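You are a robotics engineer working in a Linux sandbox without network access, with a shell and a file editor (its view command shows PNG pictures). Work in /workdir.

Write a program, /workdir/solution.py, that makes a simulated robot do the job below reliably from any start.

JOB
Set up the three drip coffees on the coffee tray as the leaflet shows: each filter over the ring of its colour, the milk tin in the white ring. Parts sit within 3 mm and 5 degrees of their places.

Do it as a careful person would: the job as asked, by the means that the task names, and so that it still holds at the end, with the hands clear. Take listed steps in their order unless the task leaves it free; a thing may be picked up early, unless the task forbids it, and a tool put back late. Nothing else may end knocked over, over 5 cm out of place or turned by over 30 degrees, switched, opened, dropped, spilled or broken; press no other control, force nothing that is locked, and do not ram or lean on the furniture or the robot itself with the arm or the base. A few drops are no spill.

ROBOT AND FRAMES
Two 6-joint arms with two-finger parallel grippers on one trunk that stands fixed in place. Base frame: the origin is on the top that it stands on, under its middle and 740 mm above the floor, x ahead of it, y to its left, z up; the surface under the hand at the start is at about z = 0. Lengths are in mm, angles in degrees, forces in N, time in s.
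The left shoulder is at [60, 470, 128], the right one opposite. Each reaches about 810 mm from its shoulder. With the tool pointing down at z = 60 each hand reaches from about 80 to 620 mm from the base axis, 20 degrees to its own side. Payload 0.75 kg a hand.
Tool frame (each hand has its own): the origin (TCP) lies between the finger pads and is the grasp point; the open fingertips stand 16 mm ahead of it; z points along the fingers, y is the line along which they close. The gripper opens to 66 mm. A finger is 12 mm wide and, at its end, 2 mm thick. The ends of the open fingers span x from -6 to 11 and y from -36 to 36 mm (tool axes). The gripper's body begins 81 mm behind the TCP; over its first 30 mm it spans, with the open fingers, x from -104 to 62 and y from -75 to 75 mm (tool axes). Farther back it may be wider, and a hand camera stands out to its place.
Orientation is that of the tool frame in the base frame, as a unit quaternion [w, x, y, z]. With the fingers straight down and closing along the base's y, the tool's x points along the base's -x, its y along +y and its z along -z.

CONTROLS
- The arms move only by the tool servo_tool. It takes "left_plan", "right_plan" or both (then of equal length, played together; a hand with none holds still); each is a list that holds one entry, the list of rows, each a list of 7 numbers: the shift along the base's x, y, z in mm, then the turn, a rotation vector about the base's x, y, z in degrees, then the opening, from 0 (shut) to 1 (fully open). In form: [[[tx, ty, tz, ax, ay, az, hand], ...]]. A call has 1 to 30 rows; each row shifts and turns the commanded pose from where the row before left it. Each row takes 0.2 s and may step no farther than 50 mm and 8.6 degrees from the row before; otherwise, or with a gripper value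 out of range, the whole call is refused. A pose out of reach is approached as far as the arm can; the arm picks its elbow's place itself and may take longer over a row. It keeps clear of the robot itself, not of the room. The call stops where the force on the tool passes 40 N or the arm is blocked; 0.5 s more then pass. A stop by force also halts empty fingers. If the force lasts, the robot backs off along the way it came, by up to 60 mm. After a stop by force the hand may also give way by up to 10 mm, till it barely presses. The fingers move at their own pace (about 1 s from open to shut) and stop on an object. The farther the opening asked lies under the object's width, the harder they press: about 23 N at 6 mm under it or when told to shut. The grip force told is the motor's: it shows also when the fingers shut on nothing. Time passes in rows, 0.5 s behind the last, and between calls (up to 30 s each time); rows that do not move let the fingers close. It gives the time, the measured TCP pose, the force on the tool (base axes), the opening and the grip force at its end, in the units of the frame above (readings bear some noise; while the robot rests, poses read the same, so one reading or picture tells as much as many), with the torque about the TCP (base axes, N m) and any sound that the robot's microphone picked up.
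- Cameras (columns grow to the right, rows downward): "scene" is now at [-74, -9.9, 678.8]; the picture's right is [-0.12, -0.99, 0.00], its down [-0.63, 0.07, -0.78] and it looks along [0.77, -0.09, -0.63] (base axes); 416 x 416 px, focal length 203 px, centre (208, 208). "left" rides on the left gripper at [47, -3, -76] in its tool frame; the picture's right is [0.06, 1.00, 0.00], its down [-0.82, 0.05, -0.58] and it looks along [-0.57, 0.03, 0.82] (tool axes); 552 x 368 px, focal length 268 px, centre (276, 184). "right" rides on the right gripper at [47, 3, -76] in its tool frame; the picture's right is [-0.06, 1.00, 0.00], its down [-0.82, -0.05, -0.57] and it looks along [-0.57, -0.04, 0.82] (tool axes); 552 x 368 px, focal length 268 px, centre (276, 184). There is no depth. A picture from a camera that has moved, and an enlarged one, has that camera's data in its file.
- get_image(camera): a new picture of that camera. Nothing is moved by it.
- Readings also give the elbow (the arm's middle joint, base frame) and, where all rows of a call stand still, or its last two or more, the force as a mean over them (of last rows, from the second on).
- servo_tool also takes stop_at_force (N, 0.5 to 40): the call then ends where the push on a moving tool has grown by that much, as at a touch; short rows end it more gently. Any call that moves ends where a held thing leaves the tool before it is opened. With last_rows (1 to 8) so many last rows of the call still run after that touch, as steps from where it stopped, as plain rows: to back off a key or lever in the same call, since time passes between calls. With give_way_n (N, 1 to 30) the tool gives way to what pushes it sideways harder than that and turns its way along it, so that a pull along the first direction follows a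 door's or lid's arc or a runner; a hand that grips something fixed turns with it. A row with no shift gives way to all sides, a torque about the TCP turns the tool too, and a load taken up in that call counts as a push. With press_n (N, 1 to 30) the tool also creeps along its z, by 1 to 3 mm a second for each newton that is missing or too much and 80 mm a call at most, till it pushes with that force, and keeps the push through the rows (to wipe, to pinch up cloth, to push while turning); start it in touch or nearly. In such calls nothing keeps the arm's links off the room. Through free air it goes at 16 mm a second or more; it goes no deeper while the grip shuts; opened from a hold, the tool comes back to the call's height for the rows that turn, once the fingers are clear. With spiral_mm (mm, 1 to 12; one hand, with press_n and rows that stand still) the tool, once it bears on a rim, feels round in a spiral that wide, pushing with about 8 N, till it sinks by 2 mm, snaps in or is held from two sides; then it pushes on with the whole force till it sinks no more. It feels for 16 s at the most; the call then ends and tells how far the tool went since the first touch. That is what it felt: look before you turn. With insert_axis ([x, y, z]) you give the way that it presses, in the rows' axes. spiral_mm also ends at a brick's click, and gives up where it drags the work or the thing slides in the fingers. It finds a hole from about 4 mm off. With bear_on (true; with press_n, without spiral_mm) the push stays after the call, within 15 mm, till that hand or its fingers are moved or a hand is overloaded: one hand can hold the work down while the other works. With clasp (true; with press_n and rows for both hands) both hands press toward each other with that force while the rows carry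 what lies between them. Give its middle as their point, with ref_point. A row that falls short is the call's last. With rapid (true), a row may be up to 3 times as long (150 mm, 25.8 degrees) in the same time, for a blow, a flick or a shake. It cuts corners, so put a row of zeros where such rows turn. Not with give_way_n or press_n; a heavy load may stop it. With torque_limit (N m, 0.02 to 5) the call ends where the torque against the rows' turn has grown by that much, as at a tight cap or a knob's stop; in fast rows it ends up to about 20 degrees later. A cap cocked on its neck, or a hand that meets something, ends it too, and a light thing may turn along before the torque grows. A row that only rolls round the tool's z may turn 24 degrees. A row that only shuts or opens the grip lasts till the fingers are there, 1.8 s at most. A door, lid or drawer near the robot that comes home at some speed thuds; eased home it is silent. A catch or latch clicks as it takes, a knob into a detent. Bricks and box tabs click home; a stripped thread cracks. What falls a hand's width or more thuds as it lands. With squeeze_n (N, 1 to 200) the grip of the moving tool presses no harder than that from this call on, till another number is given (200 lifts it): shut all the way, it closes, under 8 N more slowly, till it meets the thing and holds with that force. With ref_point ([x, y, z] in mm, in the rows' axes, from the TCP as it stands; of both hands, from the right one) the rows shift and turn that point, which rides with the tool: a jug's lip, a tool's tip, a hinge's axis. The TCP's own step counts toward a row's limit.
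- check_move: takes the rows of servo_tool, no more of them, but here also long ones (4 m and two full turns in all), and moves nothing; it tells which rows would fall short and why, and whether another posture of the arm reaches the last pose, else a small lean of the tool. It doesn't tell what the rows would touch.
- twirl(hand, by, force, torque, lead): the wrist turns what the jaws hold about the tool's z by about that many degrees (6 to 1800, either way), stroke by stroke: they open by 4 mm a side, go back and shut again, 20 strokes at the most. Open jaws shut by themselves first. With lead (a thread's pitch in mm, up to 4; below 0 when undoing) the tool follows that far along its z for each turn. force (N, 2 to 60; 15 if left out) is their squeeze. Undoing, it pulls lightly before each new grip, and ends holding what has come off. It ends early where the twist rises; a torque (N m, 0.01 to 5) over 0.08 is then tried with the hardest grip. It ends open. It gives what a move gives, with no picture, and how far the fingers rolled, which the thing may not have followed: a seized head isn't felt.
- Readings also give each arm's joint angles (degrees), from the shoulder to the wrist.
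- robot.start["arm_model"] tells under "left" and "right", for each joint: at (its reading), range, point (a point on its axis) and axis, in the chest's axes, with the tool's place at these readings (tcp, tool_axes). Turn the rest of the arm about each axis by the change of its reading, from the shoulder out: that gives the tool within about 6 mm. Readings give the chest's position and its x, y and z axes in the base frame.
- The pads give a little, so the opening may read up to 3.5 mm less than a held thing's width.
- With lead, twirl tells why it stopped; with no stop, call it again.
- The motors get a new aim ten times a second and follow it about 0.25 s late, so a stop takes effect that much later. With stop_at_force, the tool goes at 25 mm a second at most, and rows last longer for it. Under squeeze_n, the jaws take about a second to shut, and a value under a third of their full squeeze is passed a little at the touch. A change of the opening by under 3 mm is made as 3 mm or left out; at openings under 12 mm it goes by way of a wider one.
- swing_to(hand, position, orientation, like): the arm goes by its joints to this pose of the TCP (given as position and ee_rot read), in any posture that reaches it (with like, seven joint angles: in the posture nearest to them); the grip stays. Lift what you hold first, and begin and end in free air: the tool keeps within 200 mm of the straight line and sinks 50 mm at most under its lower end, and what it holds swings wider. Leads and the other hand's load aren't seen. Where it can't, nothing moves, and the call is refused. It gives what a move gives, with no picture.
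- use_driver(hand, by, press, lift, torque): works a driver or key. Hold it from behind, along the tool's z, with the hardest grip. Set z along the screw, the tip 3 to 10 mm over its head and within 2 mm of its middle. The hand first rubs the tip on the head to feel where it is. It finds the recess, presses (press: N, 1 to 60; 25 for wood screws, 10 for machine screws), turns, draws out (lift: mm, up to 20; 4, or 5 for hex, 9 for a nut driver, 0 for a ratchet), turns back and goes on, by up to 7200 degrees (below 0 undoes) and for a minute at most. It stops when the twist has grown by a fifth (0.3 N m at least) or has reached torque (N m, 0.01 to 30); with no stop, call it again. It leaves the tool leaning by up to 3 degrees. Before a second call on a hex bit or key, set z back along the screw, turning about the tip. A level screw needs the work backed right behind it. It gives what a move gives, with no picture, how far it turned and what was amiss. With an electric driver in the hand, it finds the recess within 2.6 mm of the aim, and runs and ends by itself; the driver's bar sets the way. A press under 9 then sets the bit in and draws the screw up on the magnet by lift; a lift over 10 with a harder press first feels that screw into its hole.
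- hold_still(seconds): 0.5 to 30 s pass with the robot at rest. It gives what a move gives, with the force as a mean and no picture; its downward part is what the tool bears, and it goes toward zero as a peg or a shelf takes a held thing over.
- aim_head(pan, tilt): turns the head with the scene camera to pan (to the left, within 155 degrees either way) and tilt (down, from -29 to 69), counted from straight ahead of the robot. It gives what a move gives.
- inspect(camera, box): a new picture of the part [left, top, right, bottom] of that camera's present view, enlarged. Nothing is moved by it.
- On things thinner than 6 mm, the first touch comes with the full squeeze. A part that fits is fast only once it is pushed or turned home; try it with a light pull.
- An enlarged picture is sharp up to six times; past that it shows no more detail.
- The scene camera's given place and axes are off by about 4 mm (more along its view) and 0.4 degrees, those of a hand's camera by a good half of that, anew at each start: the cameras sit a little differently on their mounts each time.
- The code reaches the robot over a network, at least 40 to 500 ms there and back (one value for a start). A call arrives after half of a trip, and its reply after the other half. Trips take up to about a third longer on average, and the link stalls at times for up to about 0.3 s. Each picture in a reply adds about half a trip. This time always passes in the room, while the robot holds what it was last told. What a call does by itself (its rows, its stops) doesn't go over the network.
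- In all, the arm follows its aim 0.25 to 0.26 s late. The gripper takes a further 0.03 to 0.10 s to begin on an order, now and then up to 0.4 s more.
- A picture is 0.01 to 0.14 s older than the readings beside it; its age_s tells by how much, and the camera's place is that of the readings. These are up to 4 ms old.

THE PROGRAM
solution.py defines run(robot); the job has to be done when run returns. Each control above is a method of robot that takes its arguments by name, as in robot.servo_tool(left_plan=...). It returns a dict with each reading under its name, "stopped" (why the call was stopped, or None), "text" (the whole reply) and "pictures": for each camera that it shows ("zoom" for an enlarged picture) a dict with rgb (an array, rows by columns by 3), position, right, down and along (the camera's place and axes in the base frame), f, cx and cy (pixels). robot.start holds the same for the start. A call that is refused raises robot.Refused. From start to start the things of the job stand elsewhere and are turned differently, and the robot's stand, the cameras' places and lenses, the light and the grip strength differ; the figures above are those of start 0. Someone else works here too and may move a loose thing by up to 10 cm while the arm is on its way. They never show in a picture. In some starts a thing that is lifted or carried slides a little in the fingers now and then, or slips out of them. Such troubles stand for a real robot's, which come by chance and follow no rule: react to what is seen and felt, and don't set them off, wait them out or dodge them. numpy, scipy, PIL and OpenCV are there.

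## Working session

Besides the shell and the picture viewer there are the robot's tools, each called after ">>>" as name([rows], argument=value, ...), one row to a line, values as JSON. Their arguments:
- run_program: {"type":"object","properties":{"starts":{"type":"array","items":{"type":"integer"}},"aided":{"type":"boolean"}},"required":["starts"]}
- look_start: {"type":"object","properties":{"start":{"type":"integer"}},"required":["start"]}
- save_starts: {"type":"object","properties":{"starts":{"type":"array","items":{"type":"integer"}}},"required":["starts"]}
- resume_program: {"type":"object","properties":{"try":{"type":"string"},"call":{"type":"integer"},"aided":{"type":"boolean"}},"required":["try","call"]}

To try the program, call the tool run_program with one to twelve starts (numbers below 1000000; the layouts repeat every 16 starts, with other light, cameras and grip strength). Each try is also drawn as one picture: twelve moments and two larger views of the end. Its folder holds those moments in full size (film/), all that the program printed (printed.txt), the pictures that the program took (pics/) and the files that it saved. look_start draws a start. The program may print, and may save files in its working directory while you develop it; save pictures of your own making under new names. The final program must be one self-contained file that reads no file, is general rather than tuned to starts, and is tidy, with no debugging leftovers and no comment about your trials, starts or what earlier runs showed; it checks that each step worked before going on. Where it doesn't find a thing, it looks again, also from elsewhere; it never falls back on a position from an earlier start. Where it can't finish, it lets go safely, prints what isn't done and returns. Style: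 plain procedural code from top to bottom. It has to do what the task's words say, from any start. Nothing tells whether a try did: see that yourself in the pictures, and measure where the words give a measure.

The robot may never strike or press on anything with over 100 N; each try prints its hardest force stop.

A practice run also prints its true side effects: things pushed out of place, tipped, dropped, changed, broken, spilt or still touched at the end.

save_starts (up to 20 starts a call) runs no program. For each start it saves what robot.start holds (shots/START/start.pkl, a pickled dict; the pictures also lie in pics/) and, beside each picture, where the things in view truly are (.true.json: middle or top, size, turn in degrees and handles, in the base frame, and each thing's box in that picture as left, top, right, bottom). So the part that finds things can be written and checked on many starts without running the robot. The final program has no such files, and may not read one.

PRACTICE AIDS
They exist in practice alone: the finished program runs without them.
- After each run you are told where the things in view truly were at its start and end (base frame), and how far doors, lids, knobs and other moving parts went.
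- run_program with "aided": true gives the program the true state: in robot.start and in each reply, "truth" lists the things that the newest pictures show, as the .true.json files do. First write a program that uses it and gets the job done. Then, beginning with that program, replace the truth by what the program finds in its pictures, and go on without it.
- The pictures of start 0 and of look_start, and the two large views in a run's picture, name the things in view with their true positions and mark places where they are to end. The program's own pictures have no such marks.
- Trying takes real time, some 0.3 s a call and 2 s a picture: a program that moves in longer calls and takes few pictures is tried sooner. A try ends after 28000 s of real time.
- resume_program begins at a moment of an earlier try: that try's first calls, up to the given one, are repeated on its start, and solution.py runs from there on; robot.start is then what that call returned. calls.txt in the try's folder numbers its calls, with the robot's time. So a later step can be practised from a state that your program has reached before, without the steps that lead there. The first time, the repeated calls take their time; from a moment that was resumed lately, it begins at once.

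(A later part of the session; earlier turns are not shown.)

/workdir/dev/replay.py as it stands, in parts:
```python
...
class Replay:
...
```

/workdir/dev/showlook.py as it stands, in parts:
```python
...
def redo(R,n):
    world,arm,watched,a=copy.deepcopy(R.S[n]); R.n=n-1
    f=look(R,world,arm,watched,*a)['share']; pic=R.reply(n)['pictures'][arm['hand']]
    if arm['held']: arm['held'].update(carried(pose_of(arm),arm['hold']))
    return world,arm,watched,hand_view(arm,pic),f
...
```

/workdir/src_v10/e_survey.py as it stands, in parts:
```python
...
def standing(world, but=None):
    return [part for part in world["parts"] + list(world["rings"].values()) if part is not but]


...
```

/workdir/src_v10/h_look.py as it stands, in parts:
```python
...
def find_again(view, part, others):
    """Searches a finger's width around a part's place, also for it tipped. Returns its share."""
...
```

```bash
cd /workdir; cat src/j_job.py src/i_track.py
```

```text
# ---------------------------------------------------------------- taking and setting down

PINCH = np.array([0, 0, 10.0])
# A part is let go this far over its seat, so that it isn't dragged along it.
FALL = 2.8


def release(robot, arm, opening):
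    """Opens the fingers and draws them back along their length."""
    arm["held"] = None
    set_opening(robot, arm, opening)
    follow(robot, arm, [backed_off(pose_of(arm), BACK_OFF)])


def check_hold(robot, world, arm, goal=None):
    """Looks at the part in the fingers, and at its goal. Returns what went wrong, or None."""
    seat = goal and goal.get("seat")
    view = look(robot, world, arm, seat if seat and seat["kind"] != "ring" else None, 0.7)
    if arm["held"]["share"] + tint_credit(view, arm["held"]) < 0.35:
        return "it can't be made out in the fingers"
    tray_moved = view["share"] < 0.3 or any(ring.get("doubted") for ring in world["rings"].values())
    if goal and on_tray(world, goal["p"][None, :2])[0][0] and tray_moved:
        return "its place can't be made out"
    return None


def still_holds(arm):
    return arm["width"] > arm["gripped"] - 6


def take(robot, world, arm, move):
    """Grips and lifts the part. Returns what went wrong, or None."""
    part = move["part"]
    low, _, width, wide, _ = grip_of(part, move["lean"])
    arm["opening"] = wide
    planned = gripping(part, move["lean"], move["take"])
    if not travel(robot, world, arm, backed_off(planned, BACK_OFF)):
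        return "the hand didn't get to it"
    if not check_place(robot, world, arm, part, 1.0, 0.3 if tilt_of(part) < DEG else 3.0):
        forget(world, part)
        return "it isn't where it was"
    pose = gripping(part, move["lean"], move["take"])
    if distance_between(planned, pose) > 20 or any(other.get("doubted") for other in standing(world)):
        return "things have moved"
    pose = leaned(arm["hand"], pose, 3)
    if not (follow(robot, arm, [backed_off(pose, 16)])
            and ease_to(robot, arm, pose, PINCH, pose[1][:, 2], 1.3)):
        release(robot, arm, wide)
        return "the fingers didn't get round it"
    set_opening(robot, arm, 0)
    if abs(arm["width"] + 1 - width) > 4.5:
        release(robot, arm, wide)
        forget(world, part)
        return "the fingers didn't close on it"
    pose = pose_of(arm)
    pinched = part["p"] + part["R"][:, 2] * low
    part["p"] = part["p"] - pose[1][:, 1] * ((pinched - pose[0]) @ pose[1][:, 1])
    arm.update(held=part, hold=hold_of(pose, part), gripped=arm["width"])
    lifted = shifted(pose, (LIFT + depth_of(part)) * UP)
    part.update(seat=None, ring=None, costs={})
    if not (follow(robot, arm, [lifted]) and still_holds(arm)):
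        return "it didn't come up with the hand"
    return check_hold(robot, world, arm)


def present_goal(world, move):
    """The move's goal by the latest knowledge of its seat."""
    goal = move["goal"]
    if goal.get("ring") is None:
        return goal
    return setting_down(goal_of(world, goal["kind"], goal["ring"]), move["lean"], move["put"])


def putting(world, arm, move):
    """The tool's pose that brings the part, as it is held, to its goal; None if there is none."""
    hand, (place, held_axes), goal = arm["hand"], arm["hold"], present_goal(world, move)
    seat, opening = goal.get("seat"), grip_of(goal, move["lean"])[4]
    others = [part for part in standing(world, arm["held"]) if part is not seat]
    for swerve in (0,) if goal["kind"] == "chamber" and seat else (0, 10, -10, 20, -20):
        axes = gripping(goal, move["lean"], move["put"] + swerve * DEG)[1]
        axes = aligning(axes @ held_axes[:, 2], goal["R"][:, 2]) @ axes
        if goal["kind"] == "chamber" and seat:
            axes = about_z(within_half_turn(yaw_of(goal["R"]) - yaw_of(axes @ held_axes))) @ axes
        level = axes
        for _ in range(3):
            axes = leaned(hand, (goal["p"] - axes @ place, axes), 3)[1]
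        if np.linalg.norm(turn_of(axes @ level.T)) > 2.5 * DEG:
            continue
        for higher in range(25 if is_in_chamber(goal) else 4):
            pose = goal["p"] - axes @ place + higher * UP, axes
            points, margins = robot_points(hand, [pose, backed_off(pose, 20)], opening)
            if (reach_left(hand, pose) > 0
                    and clearance(points, margins, others, [world["leaflet"]]).min() > -2
                    and clearance(points, margins, [seat] if seat else [], world["ground"]).min() > -1):
                return pose
    return None


def put(robot, world, arm, move, anyhow=False):
    """Carries the held part to its goal and lowers it. Returns what went wrong, or None."""
    hand, goal = arm["hand"], move["goal"]
    seat = goal.get("seat")
    for _ in range(3):
        if (pose := putting(world, arm, move)) is None:
            return "it has shifted too far in the fingers"
        rim = goal["p"][2] + move["rise"] - HOVER
        gate = max(0, rim - place_of(pose, arm["hold"][0])[2])
        over = leaned(hand, shifted(pose, (gate + HOVER) * UP), 5)
        if not (travel(robot, world, arm, over, anyhow) and still_holds(arm)):
            return "it didn't get to its place"
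        for height, tolerance in ((FALL, 0.7), (FALL, 0.9)) if seat else ((1.5, 3),):
            if (trouble := check_hold(robot, world, arm, goal)) and not anyhow:
                return trouble
            if (pose := putting(world, arm, move)) is None:
                return "it has shifted too far in the fingers"
            arrived = ease_to(robot, arm, shifted(pose, height * UP), arm["hold"][0], -UP, tolerance,
                              gate - height)
            if not still_holds(arm):
                return "it slipped out"
            if not arrived:
                break
        if arrived or anyhow:
            return None
        follow(robot, arm, [over])
    return "it doesn't go into its seat"


def let_go(robot, world, arm, move):
    """Opens the fingers, backs off, and looks whether the part stands where it should."""
    part, goal = arm["held"], move["goal"]
    part.update(carried(pose_of(arm), arm["hold"]))
    release(robot, arm, grip_of(part, move["lean"])[4])
    if goal.get("ring"):
        height = goal_of(world, part["kind"], goal["ring"])["p"][2]
    else:
        height = resting(world, part["p"][None, :2])[0][0, 2]
    if not goal.get("stays_lying"):
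        part.update(p=np.r_[part["p"][:2], height], R=aligning(part["R"][:, 2], UP) @ part["R"],
                    seat=goal.get("seat"), ring=goal.get("ring"))
    if not (view := check_place(robot, world, arm, part, [2, 2, 1], [1.5, 1.5, 3])):
        forget(world, part)
        return "it isn't where it was let go"
    if goal.get("ring"):
        judge_seat(view, world, part)
    elif rests_level(world, part):
        set_level(view, world, part, height)
    return None


def set_aside(robot, world, arm, move):
    """After trouble, sets down what the hand holds on a free spot nearby, well clear of the tray."""
    part, hand = arm["held"], arm["hand"]
    here, tray = pose_of(arm)[0], world["tray"]["p"]
    spots = sorted(free_spots(world, part), key=lambda pair: np.linalg.norm((pair[0] - here)[:2]) / 50
                   + max(0, 30 - pair[1]) / 4 + stretch(hand, pair[0])
                   + max(0, 240 - np.linalg.norm(pair[0] - tray)) / 20)
    for spot, _ in spots[::2]:
        if not still_holds(arm):
            break
        azimuth = heading_of(hand, spot)
        upright = dict(part, p=spot, R=np.eye(3), seat=None, ring=None)
        stop = setting_down(upright, move["lean"], azimuth)
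        if move["goal"].get("stays_lying"):
            stop = laid_at(move["goal"], spot, azimuth)
        aside = dict(move, goal=stop, put=azimuth, rise=HOVER)
        if putting(world, arm, aside) and put(robot, world, arm, aside, anyhow=True) is None:
            let_go(robot, world, arm, aside)
            return
    lose(robot, world, arm, move)


def lose(robot, world, arm, move):
    """Takes the hand away from a part that has left it, and looks whether it fell into its seat."""
    part, goal = arm["held"], move["goal"]
    part.update(carried(pose_of(arm), arm["hold"]))
    release(robot, arm, arm["width"] + 6 if still_holds(arm) else grip_of(part, move["lean"])[4])
    forget(world, part)
    if goal.get("ring") and np.linalg.norm((part["p"] - goal["p"])[:2]) < 20:
        part.update(seat=goal["seat"], ring=goal["ring"])
        search_seats(look(robot, world, arm), world)


def do_move(robot, world, move):
    """Takes a part and sets it down. Returns what went wrong, or None."""
    arm, part = world["arms"][move["hand"]], move["part"]
    if not make_ready(robot, world, arm):
        return "the hand's camera doesn't make out the table"
    trouble = take(robot, world, arm, move) or put(robot, world, arm, move)
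    if trouble is None:
        return let_go(robot, world, arm, move)
    if arm["held"] and not still_holds(arm):
        lose(robot, world, arm, move)
        return "it slipped out"
    part.setdefault("failed", []).append(move)
    if arm["held"]:
        set_aside(robot, world, arm, move)
    return trouble


# ---------------------------------------------------------------- the job

MOST_MOVES, MOST_TROUBLES = 70, 14


def name_of(kind, colour):
    return f"{colour} {kind}" if colour else kind


def set_up(robot, world):
    """Moves part after part. It ends when a fresh look shows nothing more that can be done."""
    measure_reach(robot, world)
    search_by_hand(robot, world)
    troubles, just_looked = 0, False
    for _ in range(MOST_MOVES):
        move = next_move(world)
        if move is None and just_looked or troubles == MOST_TROUBLES:
            return
        trouble = do_move(robot, world, move) if move else None
        if trouble:
            print(f"The {name_of(move['part']['kind'], move['part']['colour'])}: {trouble}.")
            troubles += 1
        just_looked = move is None
        if just_looked:
            for part in list(filter(is_fallen, world["parts"])):
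                forget(world, part)
        if trouble or move is None or any(part.get("doubted") for part in standing(world)):
            resurvey(robot, world)


def report(world):
    """Prints what isn't done, if anything."""
    faults = [f"there is no {goal['kind']} at the {goal['ring']} ring"
              for goal in open_goals(world, COUNT)]
    faults += [f"the {part['kind']} at the {part['ring']} ring {part['fault']}"
               for part in world["parts"] if part.get("ring") and part["fault"]]
    if faults:
        print("Not done: " + "; ".join(faults) + ".")
    else:
        print("The three coffees and the tin are set up.")


def run(robot):
    """Clears the head's view, maps the table, sets up the coffees and takes the hands away."""
    rows = [[[0, 0, 20, 0, 0, 0, 1]] * 2]
    reply = robot.servo_tool(left_plan=rows, right_plan=rows)
    world = {"arms": {hand: new_arm(hand, reply) for hand in HANDS}, "parts": [], "lost": []}
    for hand, arm in world["arms"].items():
        swing(robot, arm, (HOME[hand], pointing(0, 0)))
    if not first_survey(robot, world):
        print("Not done: the coffee tray wasn't found, and nothing was moved.")
        return
    set_up(robot, world)
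    for arm in world["arms"].values():
        park(robot, world, arm)
    report(world)
# ---------------------------------------------------------------- keeping track of the table

# How far from its ring's middle a part may sit before it is set once more. Those that
# carry others get less, because the offsets add up.
LEEWAY = {"tin": 2.2, "glass": 2.2, "plate": 1.8, "chamber": 1.8, "disc": 2.1, "lid": 2.2}
DISC_PLAY = 1.9


def note_changes(world):
    """Marks where parts were lost, and where the head sees a change that no known part explains."""
    first, now = world["head"]["tones"], world["latest"]["tones"]
    difference = now * np.median((first + 1) / (now + 1)) - first
    mask = np.clip(np.linalg.norm(cv2.GaussianBlur(difference, (0, 0), 0.6), axis=2) / 14 - 0.6, 0, 1)
    mask = cv2.morphologyEx(mask, cv2.MORPH_CLOSE, np.ones((7, 7)))
    for parts, mark in ((world["lost"], 0.5), (world["parts"], 0)):
        for part in parts:
            pixels = project(world["head"], skin_in_place(part))
            shape = cv2.fillConvexPoly(0 * mask, cv2.convexHull(np.int32(np.rint(pixels))), 1)
            mask = np.maximum(mask, mark * shape) if mark else mask * (1 - shape)
    world["changed"] = cv2.GaussianBlur(mask, (0, 0), 1.2)


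def survey(robot, world, area):
    """The head's enlarged view of an area of the table."""
    whole = robot.get_image(camera="scene")["pictures"]["scene"]
    world["latest"] = view_of(whole)
    world.setdefault("head", world["latest"])
    corners = box_corners([*area[0], 0], [*area[1], 100])
    return head_view(world, stitched(whole, head_tiles(robot, world, corners, 70)))


def first_survey(robot, world):
    """Finds the tray, the mat, the leaflet and the parts. Returns whether the tray was found."""
    for pan, tilt in ((-6, 50), (0, 44), (-12, 56)):
        robot.aim_head(pan=pan, tilt=tilt)
        world.pop("head", None)
        view = survey(robot, world, WORK_AREA)
        if found := find_rings(view, []):
            break
    else:
        return False
    world["rings"], world["tray"] = found
    world["mat"] = find_mat(view, world["tray"])
    refine_head(view, world, False)
    world["mat"] = find_mat(view, world["tray"])
    find_parts(view, world, WORK_AREA)
    refine_head(view, world, False)
    world["mat"] = find_mat(view, world["tray"])
    refine_head(view, world, True)
    world["leaflet"], world["ground"] = find_leaflet(world["head"]), ground_of(world)
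    return True


def forget(world, part):
    """Strikes off a part that isn't where it was thought to be, and what sat on it."""
    world["parts"] = [other for other in world["parts"] if other is not part]
    world["lost"].append(part)
    for other in world["parts"]:
        if other.get("seat") is part:
            forget(world, other)


def follow_tray(view, world):
    """Finds the tray anew if it has been moved, and with it what stands on it."""
    rings = [dict(ring) for ring in world["rings"].values()]
    placed = [part for part in world["parts"] if part.get("ring")]
    support = fit([(view, ring) for ring in rings], [loose(rings, 0.3, 0.1, world["tray"]["p"])],
                  world["parts"], (2, 1.5))
    if sum((share - 0.25) * count for share, count in support) > 0:
        return
    found = find_rings(view, [])
    if found and np.linalg.norm(found[1]["p"] - world["tray"]["p"]) > 3:
        old, new = (unit(each["white"]["p"] - each["red"]["p"]) for each in (world["rings"], found[0]))
        twist = np.r_[found[1]["p"] - world["tray"]["p"], turn_of(aligning(old, new))]
        for body in placed + list(world["rings"].values()) + [world["tray"]]:
            shift_body(body, twist, world["tray"]["p"])
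        world["ground"] = ground_of(world)


def look_over(robot, world, place, height):
    """Takes the nearer hand to where its camera looks down on a place. Returns its arm, or None."""
    hand = nearer_hand(place)
    arm = world["arms"][hand]
    far = np.linalg.norm((place - SHOULDER[hand])[:2])
    pose = overlooking(hand, place, np.interp(far, [180, 480, 640, 760], [100, 400, 470, 500]), height)
    arm["opening"] = FULL_OPENING
    return arm if make_ready(robot, world, arm) and travel(robot, world, arm, pose) else None


def borne_out(robot, world, part):
    """Whether a close look with a hand shows the part where it was found."""
    place = middle_of(part)
    arm = look_over(robot, world, place, 150) or look_over(robot, world, place, 260)
    view = arm and check_place(robot, world, arm, part, 2.0, 3.0)
    least = 0.4 if part["kind"] == "glass" else 0.55
    return bool(view) and part["share"] - borrowed(view, part, standing(world, part)) > least


def search(robot, world, view, area, likely, least):
    """Looks for the missing parts, fallen ones too, and has a hand check the weaker finds."""
    found = find_parts(view, world, area, likely, True, least)
    for part in found:
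        if part["share"] < 0.8 and not borne_out(robot, world, part):
            forget(world, part)
    return found


def search_seats(view, world):
    """Takes back the parts that were lost at their seats, if the view shows them there."""
    for part in world["lost"]:
        kind, ring = part["kind"], part.get("ring")
        if not (ring and (kind, part["colour"]) in missing_parts(world)
                and placed_part(world, kind, ring) is None
                and placed_part(world, SEATS[kind][0], ring) is part["seat"]):
            continue
        guess = dict(part, p=goal_of(world, kind, ring)["p"], share=0)
        if (set_level(view, world, guess, guess["p"][2]) > 0.6
                or find_again(view, guess, standing(world)) > 0.75):
            if kind == "chamber":
                follow_handles(view, guess, standing(world))
            part.update(guess)
            world["parts"].append(part)
            judge_seat(view, world, part)


def search_by_hand(robot, world):
    """Looks for the missing parts with the hands: where they were last, then all over the mat."""
    mat = world["mat"]
    places = [part["p"] for part in world["lost"][::-1]
              if (part["kind"], part["colour"]) in missing_parts(world)]
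    places = places[:4] + [mat["p"] + mat["R"] @ [x, y, 0] for x, y in (
        (150, 100), (110, 330), (-110, 300), (150, -100), (110, -330), (-110, -300))]
    for place in places:
        if not (missing_parts(world) and (arm := look_over(robot, world, place, 235))):
            continue
        view = look(robot, world, arm)
        search_seats(view, world)
        area = np.clip([place[:2] - 150, place[:2] + 150], *TABLE_AREA)
        search(robot, world, view, area, anywhere, 0.5)


def resurvey(robot, world):
    """Looks over the table again, and finds anew the parts that aren't where they were."""
    for arm in world["arms"].values():
        park(robot, world, arm)
    view = survey(robot, world, TABLE_AREA)
    follow_tray(view, world)
    covered = [part.get("seat") for part in world["parts"]]
    for part in world["parts"]:
        part["costs"] = {}
        if part["kind"] in ("glass", "plate") and any(part is seat for seat in covered):
            continue
        guess = dict(part)
        share, count = fit([(view, guess)], [freedom(world, guess)], standing(world, part))[0]
        if part.get("ring"):
            if count > 25 and share < 0.2:
                forget(world, part)
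        elif (share < 0.35 if count > 25 else part.get("doubted")):
            forget(world, part)
        elif share > 0.5 and np.linalg.norm(guess["p"] - part["p"]) > 3:
            part.update(p=guess["p"], R=guess["R"])
    for part in standing(world):
        part.pop("doubted", None)
    note_changes(world)
    likely = partial(changed_at, world)
    find_parts(view, world, TABLE_AREA, likely, least=0.8)
    for _ in range(3):
        if not search(robot, world, view, TABLE_AREA, likely, 0.42):
            break
    search_by_hand(robot, world)


def make_ready(robot, world, arm):
    """Gets the other hand out of the way. Returns whether this one knows where it is."""
    for other in world["arms"].values():
        if other is not arm:
            park(robot, world, other)
    arm["ready"] = arm.get("ready") or get_bearings(robot, world, arm)
    return arm["ready"]


def measure_reach(robot, world):
    """Gets both hands' bearings, and shifts the map to lie as far away as the arms find it."""
    ways, gains = [], []
    for hand, arm in world["arms"].items():
        make_ready(robot, world, arm)
        heading = heading_of(hand, world["tray"]["p"] + [180, 0, 0])
        pose = SHOULDER[hand] + about_z(heading) @ [720, 0, -100], pointing(heading, 60 * DEG)
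        read = forward(hand, joints_for(arm, pose))[:2]
        ways.append(about_z(heading)[:2, 0])
        gains.append(inverse(hand, *read)[1] - inverse(hand, *pose)[1])
    shift = np.r_[np.clip(-np.linalg.solve(ways, gains), -20, 20), 0]
    for body in standing(world) + [world["tray"], world["mat"], world["head"]]:
        body["p"] = body["p"] + shift
    for arm in world["arms"].values():
        arm["errors"][SHOULDER_SHIFT] += shift
    world["leaflet"], world["ground"] = find_leaflet(world["head"]), ground_of(world)


def set_level(view, world, part, height):
    """Fits a part as standing level at that height. Returns the share of its outline found."""
    rim = part["p"] + part["R"][:, 2] * SHAPES[part["kind"]]["rims"][0][1]
    part.update(p=np.r_[rim[:2], height], R=about_z(yaw_of(part["R"])))
    others = standing(world, part)
    points, tangents = visible_outline(view, part, others, 1.0)
    if len(points) > 10:
        twists = twist_grid(*[(0.3 * way, 10) for way in np.eye(6)[:2]])
        shift_body(part, best_twist(view, points, tangents, twists, part["p"], 0.8)[0], part["p"])
    unknown = loose([part], [1.5, 1.5, 0.2], [0.05, 0.05, 0.5], part["p"])
    share, count = fit([(view, part)], [unknown], others, (2, 1.5, 1.5))[0]
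    return share * min(1, count / 20)


def judge_seat(view, world, part):
    """Notes how a part over its ring is amiss, if it is, and whether to set it once more."""
    goal = goal_of(world, part["kind"], part["ring"])
    seated = abs(part["p"][2] - goal["p"][2]) < 2.5 and tilt_of(part) < 4.5 * DEG
    if seated:
        set_level(view, world, part, goal["p"][2])
    if seated and part["kind"] == "disc":
        aside = (part["p"] - goal["seat"]["p"]) * [1, 1, 0]
        part["p"] = part["p"] - unit(aside) * max(0, np.linalg.norm(aside) - DISC_PLAY)
    off = np.linalg.norm((part["p"] - world["rings"][part["ring"]]["p"])[:2])
    mendable = np.linalg.norm((part["p"] - goal["p"])[:2]) > 1
    turned = 0
    if part["kind"] == "chamber":
        turned = abs(within_half_turn(yaw_of(part["R"]) - yaw_of(goal["R"])))
    part["fault"] = ("doesn't sit level" if not seated else "is off its place" if off > 3
                     else "is turned" if turned > 5 * DEG else None)
    part["settings"] = part.get("settings", 0) + 1
    part["again"] = (part["settings"] < (5 if part["fault"] else 3)
                     and (not seated or turned > 3 * DEG or off > LEEWAY[part["kind"]] and mendable))
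```

```bash
cd /workdir; cat dev/showlook.py; cat dev/t103.py; cat dev/replay.py; cat dev/x_log.py; grep -n "HANDLE" src/*.py; sed -n 1,120p src/b_shapes.py
```

```text
# showlook.py RUN n1 n2 ... : redo these looks with the present src and draw the outlines
from lib import *
from replay import *
import copy
def redo(R,n):
    world,arm,watched,a=copy.deepcopy(R.S[n]); R.n=n-1
    f=look(R,world,arm,watched,*a)['share']; pic=R.reply(n)['pictures'][arm['hand']]
    if arm['held']: arm['held'].update(carried(pose_of(arm),arm['hold']))
    return world,arm,watched,hand_view(arm,pic),f
if __name__=='__main__':
    R=Replay(sys.argv[1]); ims=[]
    for n in map(int,sys.argv[2:]):
        world,arm,watched,view,f=redo(R,n); parts=standing(world)
        im=draw(view,parts,1.5 if 0 else 1,only=in_sight(view,parts,650)); cv2.putText(im,'%d f%.2f'%(n,f),(4,360),0,.5,(0,255,255),1); ims.append(im)
    cols=min(3,len(ims)); ims+=[ims[0]*0]*(-len(ims)%cols)
    cv2.imwrite('/workdir/viz/a.png',np.vstack([np.hstack(ims[i:i+cols]) for i in range(0,len(ims),cols)]))
exec(open('showlook.py').read().split("if __name__")[0])
R=Replay(sys.argv[1]); ims=[]
for n in map(int,sys.argv[3:]):
    world,arm,watched,view,f=redo(R,n); parts=standing(world)
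    ch=[p for p in parts if p['kind']=='chamber' and p['colour']==sys.argv[2]][0]
    im=draw(view,parts,2,only=[ch]); u,v=(2*project(view,middle_of(ch)[None])[0]).astype(int)
    im=cv2.copyMakeBorder(im,260,260,260,260,0)[v:v+520,u:u+520].copy()
    cv2.putText(im,'%d yaw %.0f'%(n,yaw_of(ch['R'])/DEG),(4,510),0,.6,(0,255,255),1); ims.append(im)
ims+=[ims[0]*0]*(-len(ims)%2)
cv2.imwrite('/workdir/viz/a.png',np.vstack([np.hstack(ims[i:i+2]) for i in range(0,len(ims),2)]))
# from replay import *; G=load(run); R=Replay(run); G['run'](R)   (uses the run's own solution.py)
import pickle,glob,os,cv2,numpy as np
class Done(BaseException): pass
def pictures_by_call(run,L):
    files=sorted(glob.glob(f'/workdir/runs/{run}/pics/*.png'),key=lambda f:int(os.path.basename(f).split('_')[0]))
    out={}; k=0
    files=[f for f in files if not os.path.basename(f).startswith('000_')]
    for n,(name,kw,r) in enumerate(L):
        if n==0: continue
        for cam in r.get('pictures',{}):
            out[n,cam]=files[k]; k+=1
    assert k==len(files),(k,len(files))
    return out
class Replay:
    class Refused(Exception): pass
    def __init__(s,run,stop=None):
        s.L,s.S,s.H=pickle.load(open(f'/workdir/runs/{run}/log.pkl','rb')); s.n=0; s.stop=stop
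        s.files=pictures_by_call(run,s.L); s.start=s.L[0][2]
    def reply(s,n):
        r=s.L[n][2]
        return dict(r,pictures={c:dict(p,rgb=cv2.imread(s.files[n,c])[:,:,::-1].copy()) for c,p in r.get('pictures',{}).items()})
    def __getattr__(s,name):
        def g(**kw):
            s.n+=1
            if s.stop and s.n>s.stop or s.n>=len(s.L): raise Done()
            assert s.L[s.n][0]==name,(s.n,name,s.L[s.n][0])
            return s.reply(s.n)
        return g
def load(run):
    G={'__name__':'sol'}; exec(compile(open(f'/workdir/runs/{run}/solution.py').read(),'sol','exec'),G); return G


# ======== dev logging
import pickle as _pk, time as _tm, traceback as _tb, copy as _cp
_LOG=[]; _SNAP={}; _TXT=[]; _S={'n':0,'truth':[], 't0':_tm.process_time()}
np.set_printoptions(precision=1,suppress=True,linewidth=200)
def note(*a):
    _TXT.append('%3d '%_S['n']+' '.join(str(x) for x in a))
def _strip(r): return dict(r,pictures={k:{a:b for a,b in p.items() if a!='rgb'} for k,p in r.get('pictures',{}).items()})
class _Rec:
    def __init__(s,robot):
        s.r=robot; s.start=robot.start; s.Refused=robot.Refused; _LOG.append(('start',{},_strip(robot.start)))
    def __getattr__(s,name):
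        f=getattr(s.r,name)
        def g(**kw):
            _S['n']+=1
            try: r=f(**kw)
            except s.Refused as e: note('REFUSED',name,e); _S['n']-=1; raise
            _LOG.append((name,kw,_strip(r)))
            if r.get('stopped'): note('STOPPED',name,r['stopped'])
            if 'time' in r: _S['time']=r['time']
            for k in r:
                if 'sound' in k or 'hear' in k: note('SOUND',r[k])
            return r
        return g
def _nm(p): return p['kind']+':'+str(p['colour'] or '')
def _light(world): return {k:v for k,v in world.items() if k not in('head','latest','changed')}
_o={k:globals()[k] for k in 'look do_move run ease_to resurvey follow judge_seat find_again forget set_aside search_by_hand find_parts putting'.split()}
def look(robot,world,arm,watched=None,*a,**k):
    _SNAP[_S['n']+1]=_cp.deepcopy((_light(world),arm,watched,a))
    p0=pose_of(arm); h0=arm.get('hold'); w0=None if watched is None else dict(watched)
    v=_o['look'](robot,world,arm,watched,*a,**k); d=twist_between(p0,pose_of(arm)); t='   look f%.2f d%s %s'%(v['share'],d[:3],d[3:]/DEG)
    if arm['held']: d=twist_between(h0,arm['hold']); t+=' held %.2f %s %s w%.1f'%(arm['held']['share'],d[:3],d[3:]/DEG,arm['width'])
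    if watched is not None: d=twist_between((w0['p'],w0['R']),(watched['p'],watched['R'])); t+=' %s %.2f %s %s'%(watched['kind'],watched.get('share',0),d[:3],d[3:]/DEG)
    note(t)
    for p in standing(world):
        if p.get('doubted'): note('DOUBT',_nm(p),p['p'])
    return v
def find_again(view,part,others):
    w0=dict(part); r=_o['find_again'](view,part,others); d=twist_between((w0['p'],w0['R']),(part['p'],part['R'])); note('AGAIN',_nm(part),'%.2f>%.2f'%(w0.get('share',0),r),d[:3],d[3:]/DEG); return r
def ease_to(robot,arm,pose,point,way,tol,gate=0.0):
    n=_S['n']; r=_o['ease_to'](robot,arm,pose,point,way,tol,gate); note('   ease' if r else 'EASE FAILED',_S['n']-n,place_of(pose_of(arm),point)-place_of(pose,point),'tilt %.1f'%(np.linalg.norm(turn_of(pose_of(arm)[1]@pose[1].T))/DEG)); return r
def forget(world,part): note('FORGET',_nm(part),part['p']); _o['forget'](world,part)
def set_aside(*a): note('ASIDE'); _o['set_aside'](*a)
def search_by_hand(robot,world):
    if missing_parts(world): note('HANDSEARCH',missing_parts(world))
    _o['search_by_hand'](robot,world)
def find_parts(view,world,*a,**k):
    n=len(world['parts']); wanted=missing_parts(world); _o['find_parts'](view,world,*a,**k); r=world['parts'][n:]
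    if len(wanted)>8: note('FOUND',len(r),'least %.2f'%min(p['share'] for p in r))
    elif wanted: note('FOUND',[(_nm(p),middle_of(p).round().tolist(),p['R'][:,2].round(2).tolist(),round(float(p['share']),2)) for p in r])
    return r
def resurvey(robot,world,*a,**k):
    _SNAP['r%d'%(_S['n']+1)]=_cp.deepcopy(_light(world)); note('RESURVEY'); r=_o['resurvey'](robot,world,*a,**k)
    if missing_parts(world): note('MISSING',missing_parts(world))
    return r
def judge_seat(view,world,p):
    z=p['p'][2]; tilt=np.arccos(min(1,p['R'][2,2]))/DEG; _o['judge_seat'](view,world,p)
    note('REDO off' if p['again'] else '   ok off',(p['p']-world['rings'][p['ring']]['p'])[:2].round(1),'dz %.1f tilt %.1f'%(z-goal_of(world,p['kind'],p['ring'])['p'][2],tilt),'yaw %.1f'%((yaw_of(p['R'])-yaw_of(world['tray']['R']))/DEG%180-90) if p['kind']=='chamber' else '',p['fault'] or '')
def do_move(robot,world,m):
    _S['world']=world; p,g,h=m['part'],m['goal'],m['hand']
    note('MOVE t%.0f'%_S.get('time',0),_nm(p),p['p'].round(),'->',g.get('ring') or g['p'].round(),h,'lean %.0f take %.0f put %.0f cost %.0f'%(m['lean']/DEG,(m['take']-heading_of(h,p['p']))/DEG,(m['put']-heading_of(h,g['p']))/DEG,m['cost']))
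    t=_o['do_move'](robot,world,m)
    if t: note('TROUBLE',t)
    return t
def run(robot):
    try: _o['run'](_Rec(robot))
    except Exception: note('CRASH',_tb.format_exc()); print(_tb.format_exc()[-600:])
    note('END cpu %.0f'%(_tm.process_time()-_S['t0']))
    if type(robot).__name__!='Replay':
        open('notes.txt','w').write('\n'.join(_TXT)+'\n'); _pk.dump((_LOG,_SNAP,{k:v for k,v in _S.get('world',{}).get('head',{}).items() if k in('p','R','f','centre')}),open('log.pkl','wb'))
src/b_shapes.py:46:HANDLE_HEIGHT = 50.0
src/b_shapes.py:119:        hub = part["p"] + HANDLE_HEIGHT * part["R"][:, 2]
src/e_survey.py:244:    knob = np.array([[side * out, across, HANDLE_HEIGHT + up] for side in (1, -1)
# ---------------------------------------------------------------- the parts

# Profiles as (radius, height). "solid" is the cut through the material, "rims" are the
# circles that show as edges ("under": only from below), and "walls" are the faces that
# show as side outlines.
SHAPES = {
    "glass": {
        "solid": [(0, 0), (24.8, 0), (29, 80), (26, 80), (21.8, 10), (0, 10)],
        "rims": [(29, 80), (26, 80), (24.7, 1.5), (21.8, 10)],
        "walls": [(24.8, 1.5, 28.9, 80)]},
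    "tin": {
        "solid": [(0, 0), (25, 0), (25, 52), (0, 52)],
        "rims": [(24.8, 51.7), (24.8, 48), (24.8, 41), (24.8, 11), (24.8, 4), (24.8, 0.3)],
        "walls": [(24.7, 2, 24.7, 50)]},
    "plate": {
        "solid": [(0, 0), (23.3, 0), (23.3, 6.5), (40, 6.5), (40, 8), (28, 8.5), (28, 17),
                  (25.3, 17), (25.3, 8.5), (0, 8.5)],
        "rims": [(40, 7.9), (27.9, 16.9), (25.3, 16.8), (28, 8.7)],
        "under": [(22.8, 0), (23.7, 6.4), (39.4, 6.4)],
        "walls": []},
    "chamber": {
        "solid": [(0, 0), (23.4, 0), (23.4, 11), (28.4, 16), (28.4, 62), (26, 62), (26, 22),
                  (0, 22)],
        "rims": [(28.5, 62), (26.1, 62), (28.3, 15.8), (23.4, 1.7)],
        "walls": [(28.3, 16, 28.3, 62)]},
    "disc": {
        "solid": [(0, 0), (24, 0), (24, 3), (3, 3), (3, 16), (6.4, 16), (6.4, 32), (0, 32)],
        "rims": [(24.1, 3), (5.6, 32), (6.4, 16.3)],
        "under": [(24.1, 0)],
        "walls": [(6.4, 16, 6.4, 31), (2.9, 3, 2.9, 16)]},
    "lid": {
        "solid": [(0, 0), (24.3, 0), (24.3, 6), (29.8, 6), (29.8, 7.5), (20, 12), (7.5, 14.5),
                  (7.5, 29), (0, 29)],
        "rims": [(29.7, 7.4), (7.2, 28.6), (7.6, 14.6), (24.2, 0.3)],
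        "under": [(29.7, 6)],
        "walls": [(7.5, 15, 7.5, 28)]},
    "handle": {
        "solid": [(0, 28), (5.3, 28), (5.3, 40), (0, 40)],
        "rims": [(4.8, 39.5)],
        "walls": [(5.3, 29, 5.3, 39)]},
    "ring": {
        "solid": [(26.2, 0), (31.2, 0), (31.2, 12), (26.2, 12)],
        "rims": [(31.2, 12), (26.1, 10.9), (31.1, 0.1), (26.2, 0)],
        "walls": []},
}
HANDLE_HEIGHT = 50.0
GRID = 4


def solid_map(profile):
    """The profile as a bitmap over (height, radius), a little shrunk."""
    bitmap = np.zeros((100 * GRID, 100 * GRID), np.uint8)
    cv2.fillPoly(bitmap, [np.int32(np.array(profile) * GRID + [0, 4 * GRID])], 1)
    return cv2.erode(bitmap, np.ones((5, 5), np.uint8)) > 0


SOLIDS = {kind: solid_map(shape["solid"]) for kind, shape in SHAPES.items()}
HEIGHT = {kind: max(z for _, z in shape["solid"]) for kind, shape in SHAPES.items()}
RADIUS = {kind: max(r for r, _ in shape["solid"]) for kind, shape in SHAPES.items()}


def turn(vector):
    return Rotation.from_rotvec(vector).as_matrix()


def turn_of(matrix):
    return Rotation.from_matrix(matrix).as_rotvec()


def about_z(angle):
    c, s = np.cos(angle), np.sin(angle)
    return np.array([[c, -s, 0], [s, c, 0], [0, 0, 1.0]])


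def about_y(angle):
    c, s = np.cos(angle), np.sin(angle)
    return np.array([[c, 0, s], [0, 1.0, 0], [-s, 0, c]])


def unit(vectors):
    return vectors / np.maximum(np.linalg.norm(vectors, axis=-1, keepdims=True), 1e-9)


def within_half_turn(angle):
    """The smallest angle that leaves a pair of handles lying the same way."""
    return (angle + np.pi / 2) % np.pi - np.pi / 2


def new_part(kind, colour, position, rotation=None):
    """A part's place "p" is the middle of its underside, and "R" holds its axes."""
    return {"kind": kind, "colour": colour, "p": np.array(position, float),
            "R": np.eye(3) if rotation is None else np.array(rotation, float)}


def middle_of(part):
    return part["p"] + part["R"][:, 2] * HEIGHT[part["kind"]] / 2


def tilt_of(part):
    return np.arccos(np.clip(part["R"][2, 2], -1, 1))


def is_fallen(part):
    return tilt_of(part) > 55 * DEG


def is_upturned_plate(part):
    return part["kind"] == "plate" and tilt_of(part) > 110 * DEG


def top_heading(part):
    return np.arctan2(part["R"][1, 2], part["R"][0, 2])


def pieces_of(part):
    """The turned shapes that make up a part, each as (kind, origin, axes)."""
    pieces = [(part["kind"], part["p"], part["R"])] if part["kind"] in SHAPES else []
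    if part["kind"] == "chamber" and part.get("handles"):
        hub = part["p"] + HANDLE_HEIGHT * part["R"][:, 2]
        pieces += [("handle", hub, part["R"] @ about_y(side * np.pi / 2)) for side in (1, -1)]
```

```bash
cd /workdir; cat src/c_vision.py | sed -n 1,246p; ls runs | sed 's/_start.*//' | uniq -c | tail -22; cat dev/lib.py | head -40
```

```text
# ---------------------------------------------------------------- pictures and edge fits

def view_of(picture):
    """A picture made ready for edge searches. The columns of "R" are the camera's axes."""
    left, _, right = np.linalg.svd(np.array([picture[k] for k in ("right", "down", "along")]).T)
    rgb = picture["rgb"]
    tones = cv2.GaussianBlur(rgb.astype(np.float32), (0, 0), 0.6)
    return {"rgb": rgb, "tones": tones, "p": np.array(picture["position"], float),
            "R": left @ right, "f": picture["f"], "blocks": [],
            "centre": np.array([picture["cx"], picture["cy"]]) - 0.5}


def project(view, points):
    local = (np.asarray(points, float) - view["p"]) @ view["R"]
    return view["centre"] + view["f"] * local[..., :2] / np.maximum(local[..., 2:], 1.0)


def inside(view, pixels, margin):
    height, width = view["rgb"].shape[:2]
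    return ((pixels >= margin).all(-1) & (pixels[..., 0] < width - 1 - margin)
            & (pixels[..., 1] < height - 1 - margin))


def hidden_by_robot(view, points):
    """Which points lie behind one of the view's convex blocks, given in the camera's frame."""
    points = (points - view["p"]) @ view["R"]
    hidden = np.zeros(len(points), bool)
    for planes in view["blocks"]:
        start = points @ planes[:, :3].T + planes[:, 3]
        change = planes[:, 3] - start
        crossing = -start / np.where(np.abs(change) < 1e-9, 1e-9, change)
        enter = np.where(change < 0, crossing, 0).max(1)
        leave = np.where(change >= 0, crossing, 1).min(1)
        hidden |= np.maximum(enter, 0) < np.minimum(leave, 1)
    return hidden


def visible_outline(view, part, parts, spacing=None):
    """The part's edge points that this view can show, with their tangents."""
    if spacing is None:
        spacing = np.clip(4 * np.linalg.norm(part["p"] - view["p"]) / view["f"], 1.5, 6)
    points, tangents = outline(part, view["p"], spacing)
    keep = inside(view, project(view, points), 3) & ((points - view["p"]) @ view["R"][:, 2] > 20)
    points, tangents = points[keep], tangents[keep]
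    keep = ~hidden_by_robot(view, points)
    points, tangents = points[keep], tangents[keep]
    others = [other for other in parts if other is not part]
    keep = ~hidden_by_parts(points, view["p"], [part] + others)
    return points[keep], tangents[keep]


def tones_on(view, part, parts, circles):
    """The picture's colours where it shows the given circles of a part."""
    a = np.linspace(0, 2 * np.pi, 40, endpoint=False)
    points = np.vstack([np.c_[r * np.cos(a), r * np.sin(a), np.full(40, z)] for r, z in circles])
    points = points @ part["R"].T + part["p"]
    points = points[inside(view, project(view, points), 1)]
    points = points[~hidden_by_robot(view, points)]
    points = points[~hidden_by_parts(points, view["p"], [part] + parts)]
    column, row = np.rint(project(view, points)).astype(int).T
    return view["tones"][row, column]


def green_edge(view, glass):
    """All round a glass, whether the picture is a little greener inside its outline than outside."""
    hull = cv2.convexHull(np.float32(project(view, skin_in_place(glass))))[:, 0]
    border = np.vstack([np.linspace(a, b, int(np.linalg.norm(b - a)) + 1, endpoint=False)
                        for a, b in zip(hull, np.roll(hull, 1, 0))])
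    sides = hull.mean(0) + np.multiply.outer([0.85, 1.15], border - hull.mean(0))
    sides = np.int32(np.rint(sides[:, inside(view, sides, 1).all(0)]))
    tones = np.log(view["tones"][sides[..., 1], sides[..., 0]] + 20)
    inner, outer = tones[..., 1] - tones[..., 0]
    return (inner > outer + 0.015) & (inner < outer + 0.25)


def colour_credit(view, part, parts):
    """What a fallen glass gains or loses as a find by its tint, and a fallen tin by its blue bands."""
    if part["kind"] not in ("glass", "tin") or not is_fallen(part):
        return 0
    if part["kind"] == "glass":
        votes = green_edge(view, part)
    else:
        red, green, blue = tones_on(view, part, parts, [(25, 7.5), (25, 44.5)]).T + 20
        votes = (blue > 1.5 * red) & (blue > 1.15 * green)
    return 0.4 * (votes.mean() - 0.5) if len(votes) > 10 else 0


def tint_credit(view, part):
    """What a standing glass gains by a clear tint, as its edges are faint against a bright top."""
    votes = green_edge(view, part) if part["kind"] == "glass" and not is_fallen(part) else []
    return 0.1 if len(votes) > 10 and votes.mean() > 0.65 else 0


def pixels_and_normals(view, points, tangents):
    pixels = project(view, points)
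    along = unit(project(view, points + 0.1 * tangents) - pixels)
    return pixels, np.stack([-along[..., 1], along[..., 0]], -1)


def direction_of(normals):
    return np.rint(np.arctan2(normals[:, 1], normals[:, 0]) * 8 / np.pi).astype(int) % 8


def even_weights(normals):
    """Weights that let an outline's directions count alike, so that no straight edge passes for it."""
    directions = direction_of(normals)
    weights = 1 / (np.bincount(directions)[directions] + len(normals) / 16)
    return weights / weights.sum()


def nearest_edges(view, pixels, normals, reach):
    """For each pixel, the offset along its normal to the likeliest edge, and its strength."""
    count = int(2 * np.ceil(reach)) + 3
    offsets = np.arange(-count, count + 1) * 0.5
    tones = 0
    for shift in (-1.5, 0, 1.5):
        line = (pixels + shift * normals[:, ::-1] * [1, -1])[:, None] \
            + offsets[:, None] * normals[:, None]
        tones = tones + cv2.remap(view["tones"], np.float32(line), None, cv2.INTER_LINEAR,
                                  borderMode=cv2.BORDER_REPLICATE) / 3
    slope = np.linalg.norm(tones[:, 2:] - tones[:, :-2], axis=2)
    slope *= 100 / (tones.mean((1, 2))[:, None] + 60)
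    before, here, after = slope[:, :-2], slope[:, 1:-1], slope[:, 2:]
    offsets = offsets[2:-2]
    merit = np.where((here > before) & (here >= after), here / (here + 8), 0)
    merit = merit * np.exp(-(offsets / reach) ** 2)
    best = np.arange(len(pixels)), merit.argmax(1)
    bend = np.minimum(before[best] - 2 * here[best] + after[best], -1e-6)
    offset = offsets[best[1]] + np.clip(0.25 * (before[best] - after[best]) / bend, -0.3, 0.3)
    return offset, np.where(merit[best] > 0, here[best] ** 2 / (here[best] ** 2 + 12), 0)


def shift_body(body, twist, pivot):
    """Shifts a part or a view by twist[:3] and turns it about the pivot by twist[3:]."""
    rotation = turn(twist[3:])
    body["p"] = pivot + rotation @ (body["p"] - pivot) + twist[:3]
    body["R"] = rotation @ body["R"]


def loose(bodies, shift, degrees, pivot):
    """One unknown of a fit: bodies that move as one, and how far they may be off."""
    spread = np.r_[np.broadcast_to(shift, 3), np.broadcast_to(degrees, 3) * DEG]
    return {"bodies": bodies, "pivot": np.array(pivot, float), "twist": np.zeros(6),
            "prior": np.diag(1 / spread ** 2)}


def fit(sightings, unknowns, parts, reaches=(5, 3, 2, 1.5, 1.5)):
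    """Moves the unknowns until the outlines of the (view, part) sightings lie on edges.

    Returns, for each sighting, the share of its outline that found an edge and the
    number of its points. Each unknown gets "spread", how unsure it still is.
    """
    size = 6 * len(unknowns)
    local = []
    for round_number, reach in enumerate(reaches):
        if round_number in (0, 2):
            local = [visible_outline(view, part, parts) for view, part in sightings]
            local = [((points - part["p"]) @ part["R"], tangents @ part["R"])
                     for (points, tangents), (_, part) in zip(local, sightings)]
        rows, misses, weights, support = [np.zeros((0, size))], [[]], [[]], []
        for (view, part), (points, tangents) in zip(sightings, local):
            if len(points) < 4:
                support.append((0.0, 0))
                continue
            points, tangents = points @ part["R"].T + part["p"], tangents @ part["R"].T
            pixels, normals = pixels_and_normals(view, points, tangents)
            miss, strength = nearest_edges(view, pixels, normals, reach)
            support.append((strength * (np.abs(miss) < 1.0) @ even_weights(normals), len(points)))
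            depth = (points - view["p"]) @ view["R"][:, 2]
            outward = np.sum(normals * (pixels - view["centre"]), 1)
            slope = np.c_[view["f"] * normals, -outward] @ view["R"].T / depth[:, None]
            row = np.zeros((len(points), size))
            for k, unknown in enumerate(unknowns):
                sign = (any(body is part for body in unknown["bodies"])
                        - any(body is view for body in unknown["bodies"]))
                if sign:
                    arm = points - unknown["pivot"] - unknown["twist"][:3]
                    row[:, 6 * k:6 * k + 6] = sign * np.c_[slope, np.cross(arm, slope)]
            rows.append(row)
            misses.append(miss)
            weights.append(strength)
        rows, misses, weights = np.vstack(rows), np.hstack(misses), np.hstack(weights)
        prior = np.zeros((size, size))
        for k, unknown in enumerate(unknowns):
            prior[6 * k:6 * k + 6, 6 * k:6 * k + 6] = unknown["prior"]
        so_far = np.hstack([unknown["twist"] for unknown in unknowns])
        step = np.zeros(size)
        for _ in range(4):
            weight = weights / (1 + ((misses - rows @ step) / (0.4 * reach)) ** 2) ** 2
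            evidence = rows.T @ (rows * weight[:, None])
            step = np.linalg.solve(evidence + prior, rows.T @ (weight * misses) - prior @ so_far)
        for k, unknown in enumerate(unknowns):
            own = slice(6 * k, 6 * k + 6)
            for body in unknown["bodies"]:
                shift_body(body, step[own], unknown["pivot"] + unknown["twist"][:3])
            unknown["twist"] = unknown["twist"] + step[own]
            unknown["spread"] = np.linalg.inv(evidence + prior)[own, own]
    return [(share + colour_credit(view, part, parts), count)
            for (share, count), (view, part) in zip(support, sightings)]


def edge_maps(view, blur):
    """For eight directions, how clearly an edge with that normal lies at each pixel."""
    key = ("maps", blur)
    if key not in view:
        tones = 100 * np.log(view["tones"] + 60)
        gx, gy = cv2.Sobel(tones, cv2.CV_32F, 1, 0) / 8, cv2.Sobel(tones, cv2.CV_32F, 0, 1) / 8
        xx, xy, yy = (gx * gx).sum(2), (gx * gy).sum(2), (gy * gy).sum(2)
        maps = []
        for angle in np.arange(8) * np.pi / 8:
            c, s = np.float32(np.cos(angle)), np.float32(np.sin(angle))
            power = np.maximum(c * c * xx + 2 * c * s * xy + s * s * yy, 0)
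            clear = cv2.GaussianBlur(power / (xx + yy + 8) * (power / (xx + yy + 1e-3)) ** 2,
                                     (0, 0), blur)
            maps.append(clear - 0.7 * cv2.blur(clear, (21, 21)))
        view[key] = np.pad(np.array(maps), ((0, 0), (1, 1), (1, 1)))
    return view[key]


def edge_score(view, pixels, normals, blur):
    """The mean edge clarity over the last axis of an array of pixels."""
    maps = edge_maps(view, blur)
    column = np.clip(pixels[..., 0] + 1.5, 0, maps.shape[2] - 1).astype(int)
    row = np.clip(pixels[..., 1] + 1.5, 0, maps.shape[1] - 1).astype(int)
    return maps[direction_of(normals), row, column] @ even_weights(normals)


def best_twist(view, points, tangents, twists, pivot, blur=1.0):
    """Of many small motions of an outline, the one that lays it best on the edges."""
    pick = slice(None, None, len(points) // 250 + 1)
    points, tangents = points[pick], tangents[pick]
    _, normals = pixels_and_normals(view, points, tangents)
    scores = []
    for chunk in np.array_split(twists, len(twists) // 2000 + 1):
        moved = (points - pivot) @ turn(chunk[:, 3:]).transpose(0, 2, 1) + pivot
        scores.append(edge_score(view, project(view, moved + chunk[:, None, :3]), normals, blur))
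    scores = np.hstack(scores)
    return twists[scores.argmax()], scores.max()


def twist_grid(*axes):
    """All sums of steps along the given (twist of one step, steps to either side) axes."""
    counts = np.array(list(itertools.product(*[range(-n, n + 1) for _, n in axes])))
    return counts @ np.array([step for step, _ in axes], float)


      4 017
      4 018
      3 019
     12 020
      4 021
      6 022
     12 023
     10 024
     12 025
     12 026
      4 027
     12 028
     12 029
      8 030
      6 031
      4 032
     12 033
      1 034
      1 035
      1 036
      1 037
     12 038
import glob,pickle,sys,json
sys.path.insert(0,'/workdir/dev')
for _f in sorted(glob.glob('/workdir/src/[a-y]_*.py')): exec(compile(open(_f).read(),_f,'exec'))
np.set_printoptions(precision=2,suppress=True,linewidth=200)
def truth_parts(things):
    out=[]
    for t in things:
        n=t['name']; c=np.array(t['centre'])
        if 'tray' in n:
            for col,dx,dy in (('white',1,1),('teal',1,-1),('gold',-1,1),('red',-1,-1)):
                out.append(new_part('ring',col,[c[0]+52*dx,c[1]+52*dy,22]))
            continue
        kind=[k for k in ('glass','tin','plate','chamber','disc','lid') if k in n.split()]
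        if not kind: continue
        kind=kind[0]; col=n.split()[0] if kind in('plate','chamber','lid') else None
        p=new_part(kind,col,c-[0,0,HEIGHT[kind]/2],about_z(t['yaw']*DEG)); p['tilt']=t['tilt']; p['handles']=True
        out.append(p)
    return out
def draw(view,parts,scale=2,only=None,col=(255,0,255)):
    im=cv2.resize(view['rgb'][:,:,::-1],None,fx=scale,fy=scale,interpolation=cv2.INTER_CUBIC)
    for part in (only or parts):
        P,T=visible_outline(view,part,parts)
        for u in project(view,P):
            x,y=np.rint((u+.5)*scale-.5).astype(int); im[y:y+1+(scale>1),x:x+1+(scale>1)]=col
    return im
def mat(q): return Rotation.from_quat([q[1],q[2],q[3],q[0]]).as_matrix()
def shade(view,im,D=300):
    h,w=view['rgb'].shape[:2]; uu,vv=np.meshgrid(np.arange(w),np.arange(h))
    d=np.c_[(uu.ravel()-view['centre'][0])/view['f'],(vv.ravel()-view['centre'][1])/view['f'],np.ones(h*w)]@view['R'].T
    m=hidden_by_blocks(view['p']+D*d,view['p'],view['blocks']).reshape(h,w).astype(np.uint8)
    m=cv2.resize(m,im.shape[1::-1],interpolation=cv2.INTER_NEAREST)
    cv2.drawContours(im,cv2.findContours(m,cv2.RETR_LIST,cv2.CHAIN_APPROX_NONE)[0],-1,(0,255,0),1); return im
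```

```bash
cd /workdir/dev
cat > t104.py <<'E'
# cache all looks at a watched / held chamber
exec(open('showlook.py').read().split("if __name__")[0])
for run in sys.argv[1:]:
    try: R=Replay(run)
    except Exception as e: print(run,'skip',e); continue
    out=[]
    for n,s in R.S.items():
        if not isinstance(n,int): continue
        w,a,watched,_=s
        role='held' if a['held'] and a['held']['kind']=='chamber' else 'watched' if watched and watched['kind']=='chamber' and not a['held'] else None
        if not role: continue
        try: world,arm,watched,view,f=redo(R,n)
        except Exception as e: print(run,n,'err',repr(e)); continue
        part=arm['held'] if role=='held' else watched
        if role=='watched' and part['share']<0.6: find_again(view,part,standing(world,part))
        lite=lambda p:{k:p[k] for k in('kind','colour','p','R','handles','share') if k in p}
        out.append(dict(run=run,n=n,role=role,placed=bool(part.get('ring')),part=lite(part),others=[lite(p) for p in standing(world,part)],view={k:v for k,v in view.items() if k in('p','R','f','centre','blocks')},file=R.files[n,arm['hand']],f=f))
    pickle.dump(out,open(f'/tmp/ch_{run}.pkl','wb')); print(run,len(out),flush=True)
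E
export OMP_NUM_THREADS=1; runs=$(ls ../runs | grep -E "^(025|026|028|038|031|032)_"); 
time (echo $runs | tr ' ' '\n' | xargs -P2 -n4 python t104.py | tr '\n' ';')
```

```text
025_start128 15;025_start133 15;025_start129 19;025_start134 15;025_start131 15;025_start135 23;025_start132 23;025_start136 15;026_start137 15;025_start137 17;026_start140 16;025_start138 23;025_start139 15;026_start141 24;026_start142 19;025_start140 15;026_start143 0;026_start147 15;026_start144 15;026_start148 23;026_start145 20;026_start149 15;026_start146 20;026_start150 20;028_start137 20;028_start153 25;028_start143 15;028_start154 23;028_start151 15;028_start155 19;028_start152 20;028_start156 15;028_start157 23;031_start109 23;028_start158 19;031_start110 19;028_start159 15;028_start160 15;031_start132 23;031_start162 15;031_start161 19;031_start168 15;032_start110 26;032_start100 30;032_start131 17;032_start105 22;038_start185 20;038_start187 21;038_start186 23;038_start188 15;038_start191 15;038_start192 15;038_start189 23;038_start193 19;038_start190 19;038_start194 15;038_start195 15;038_start196 23;
real	1m34.726s
user	2m54.325s
sys	0m6.884s
```

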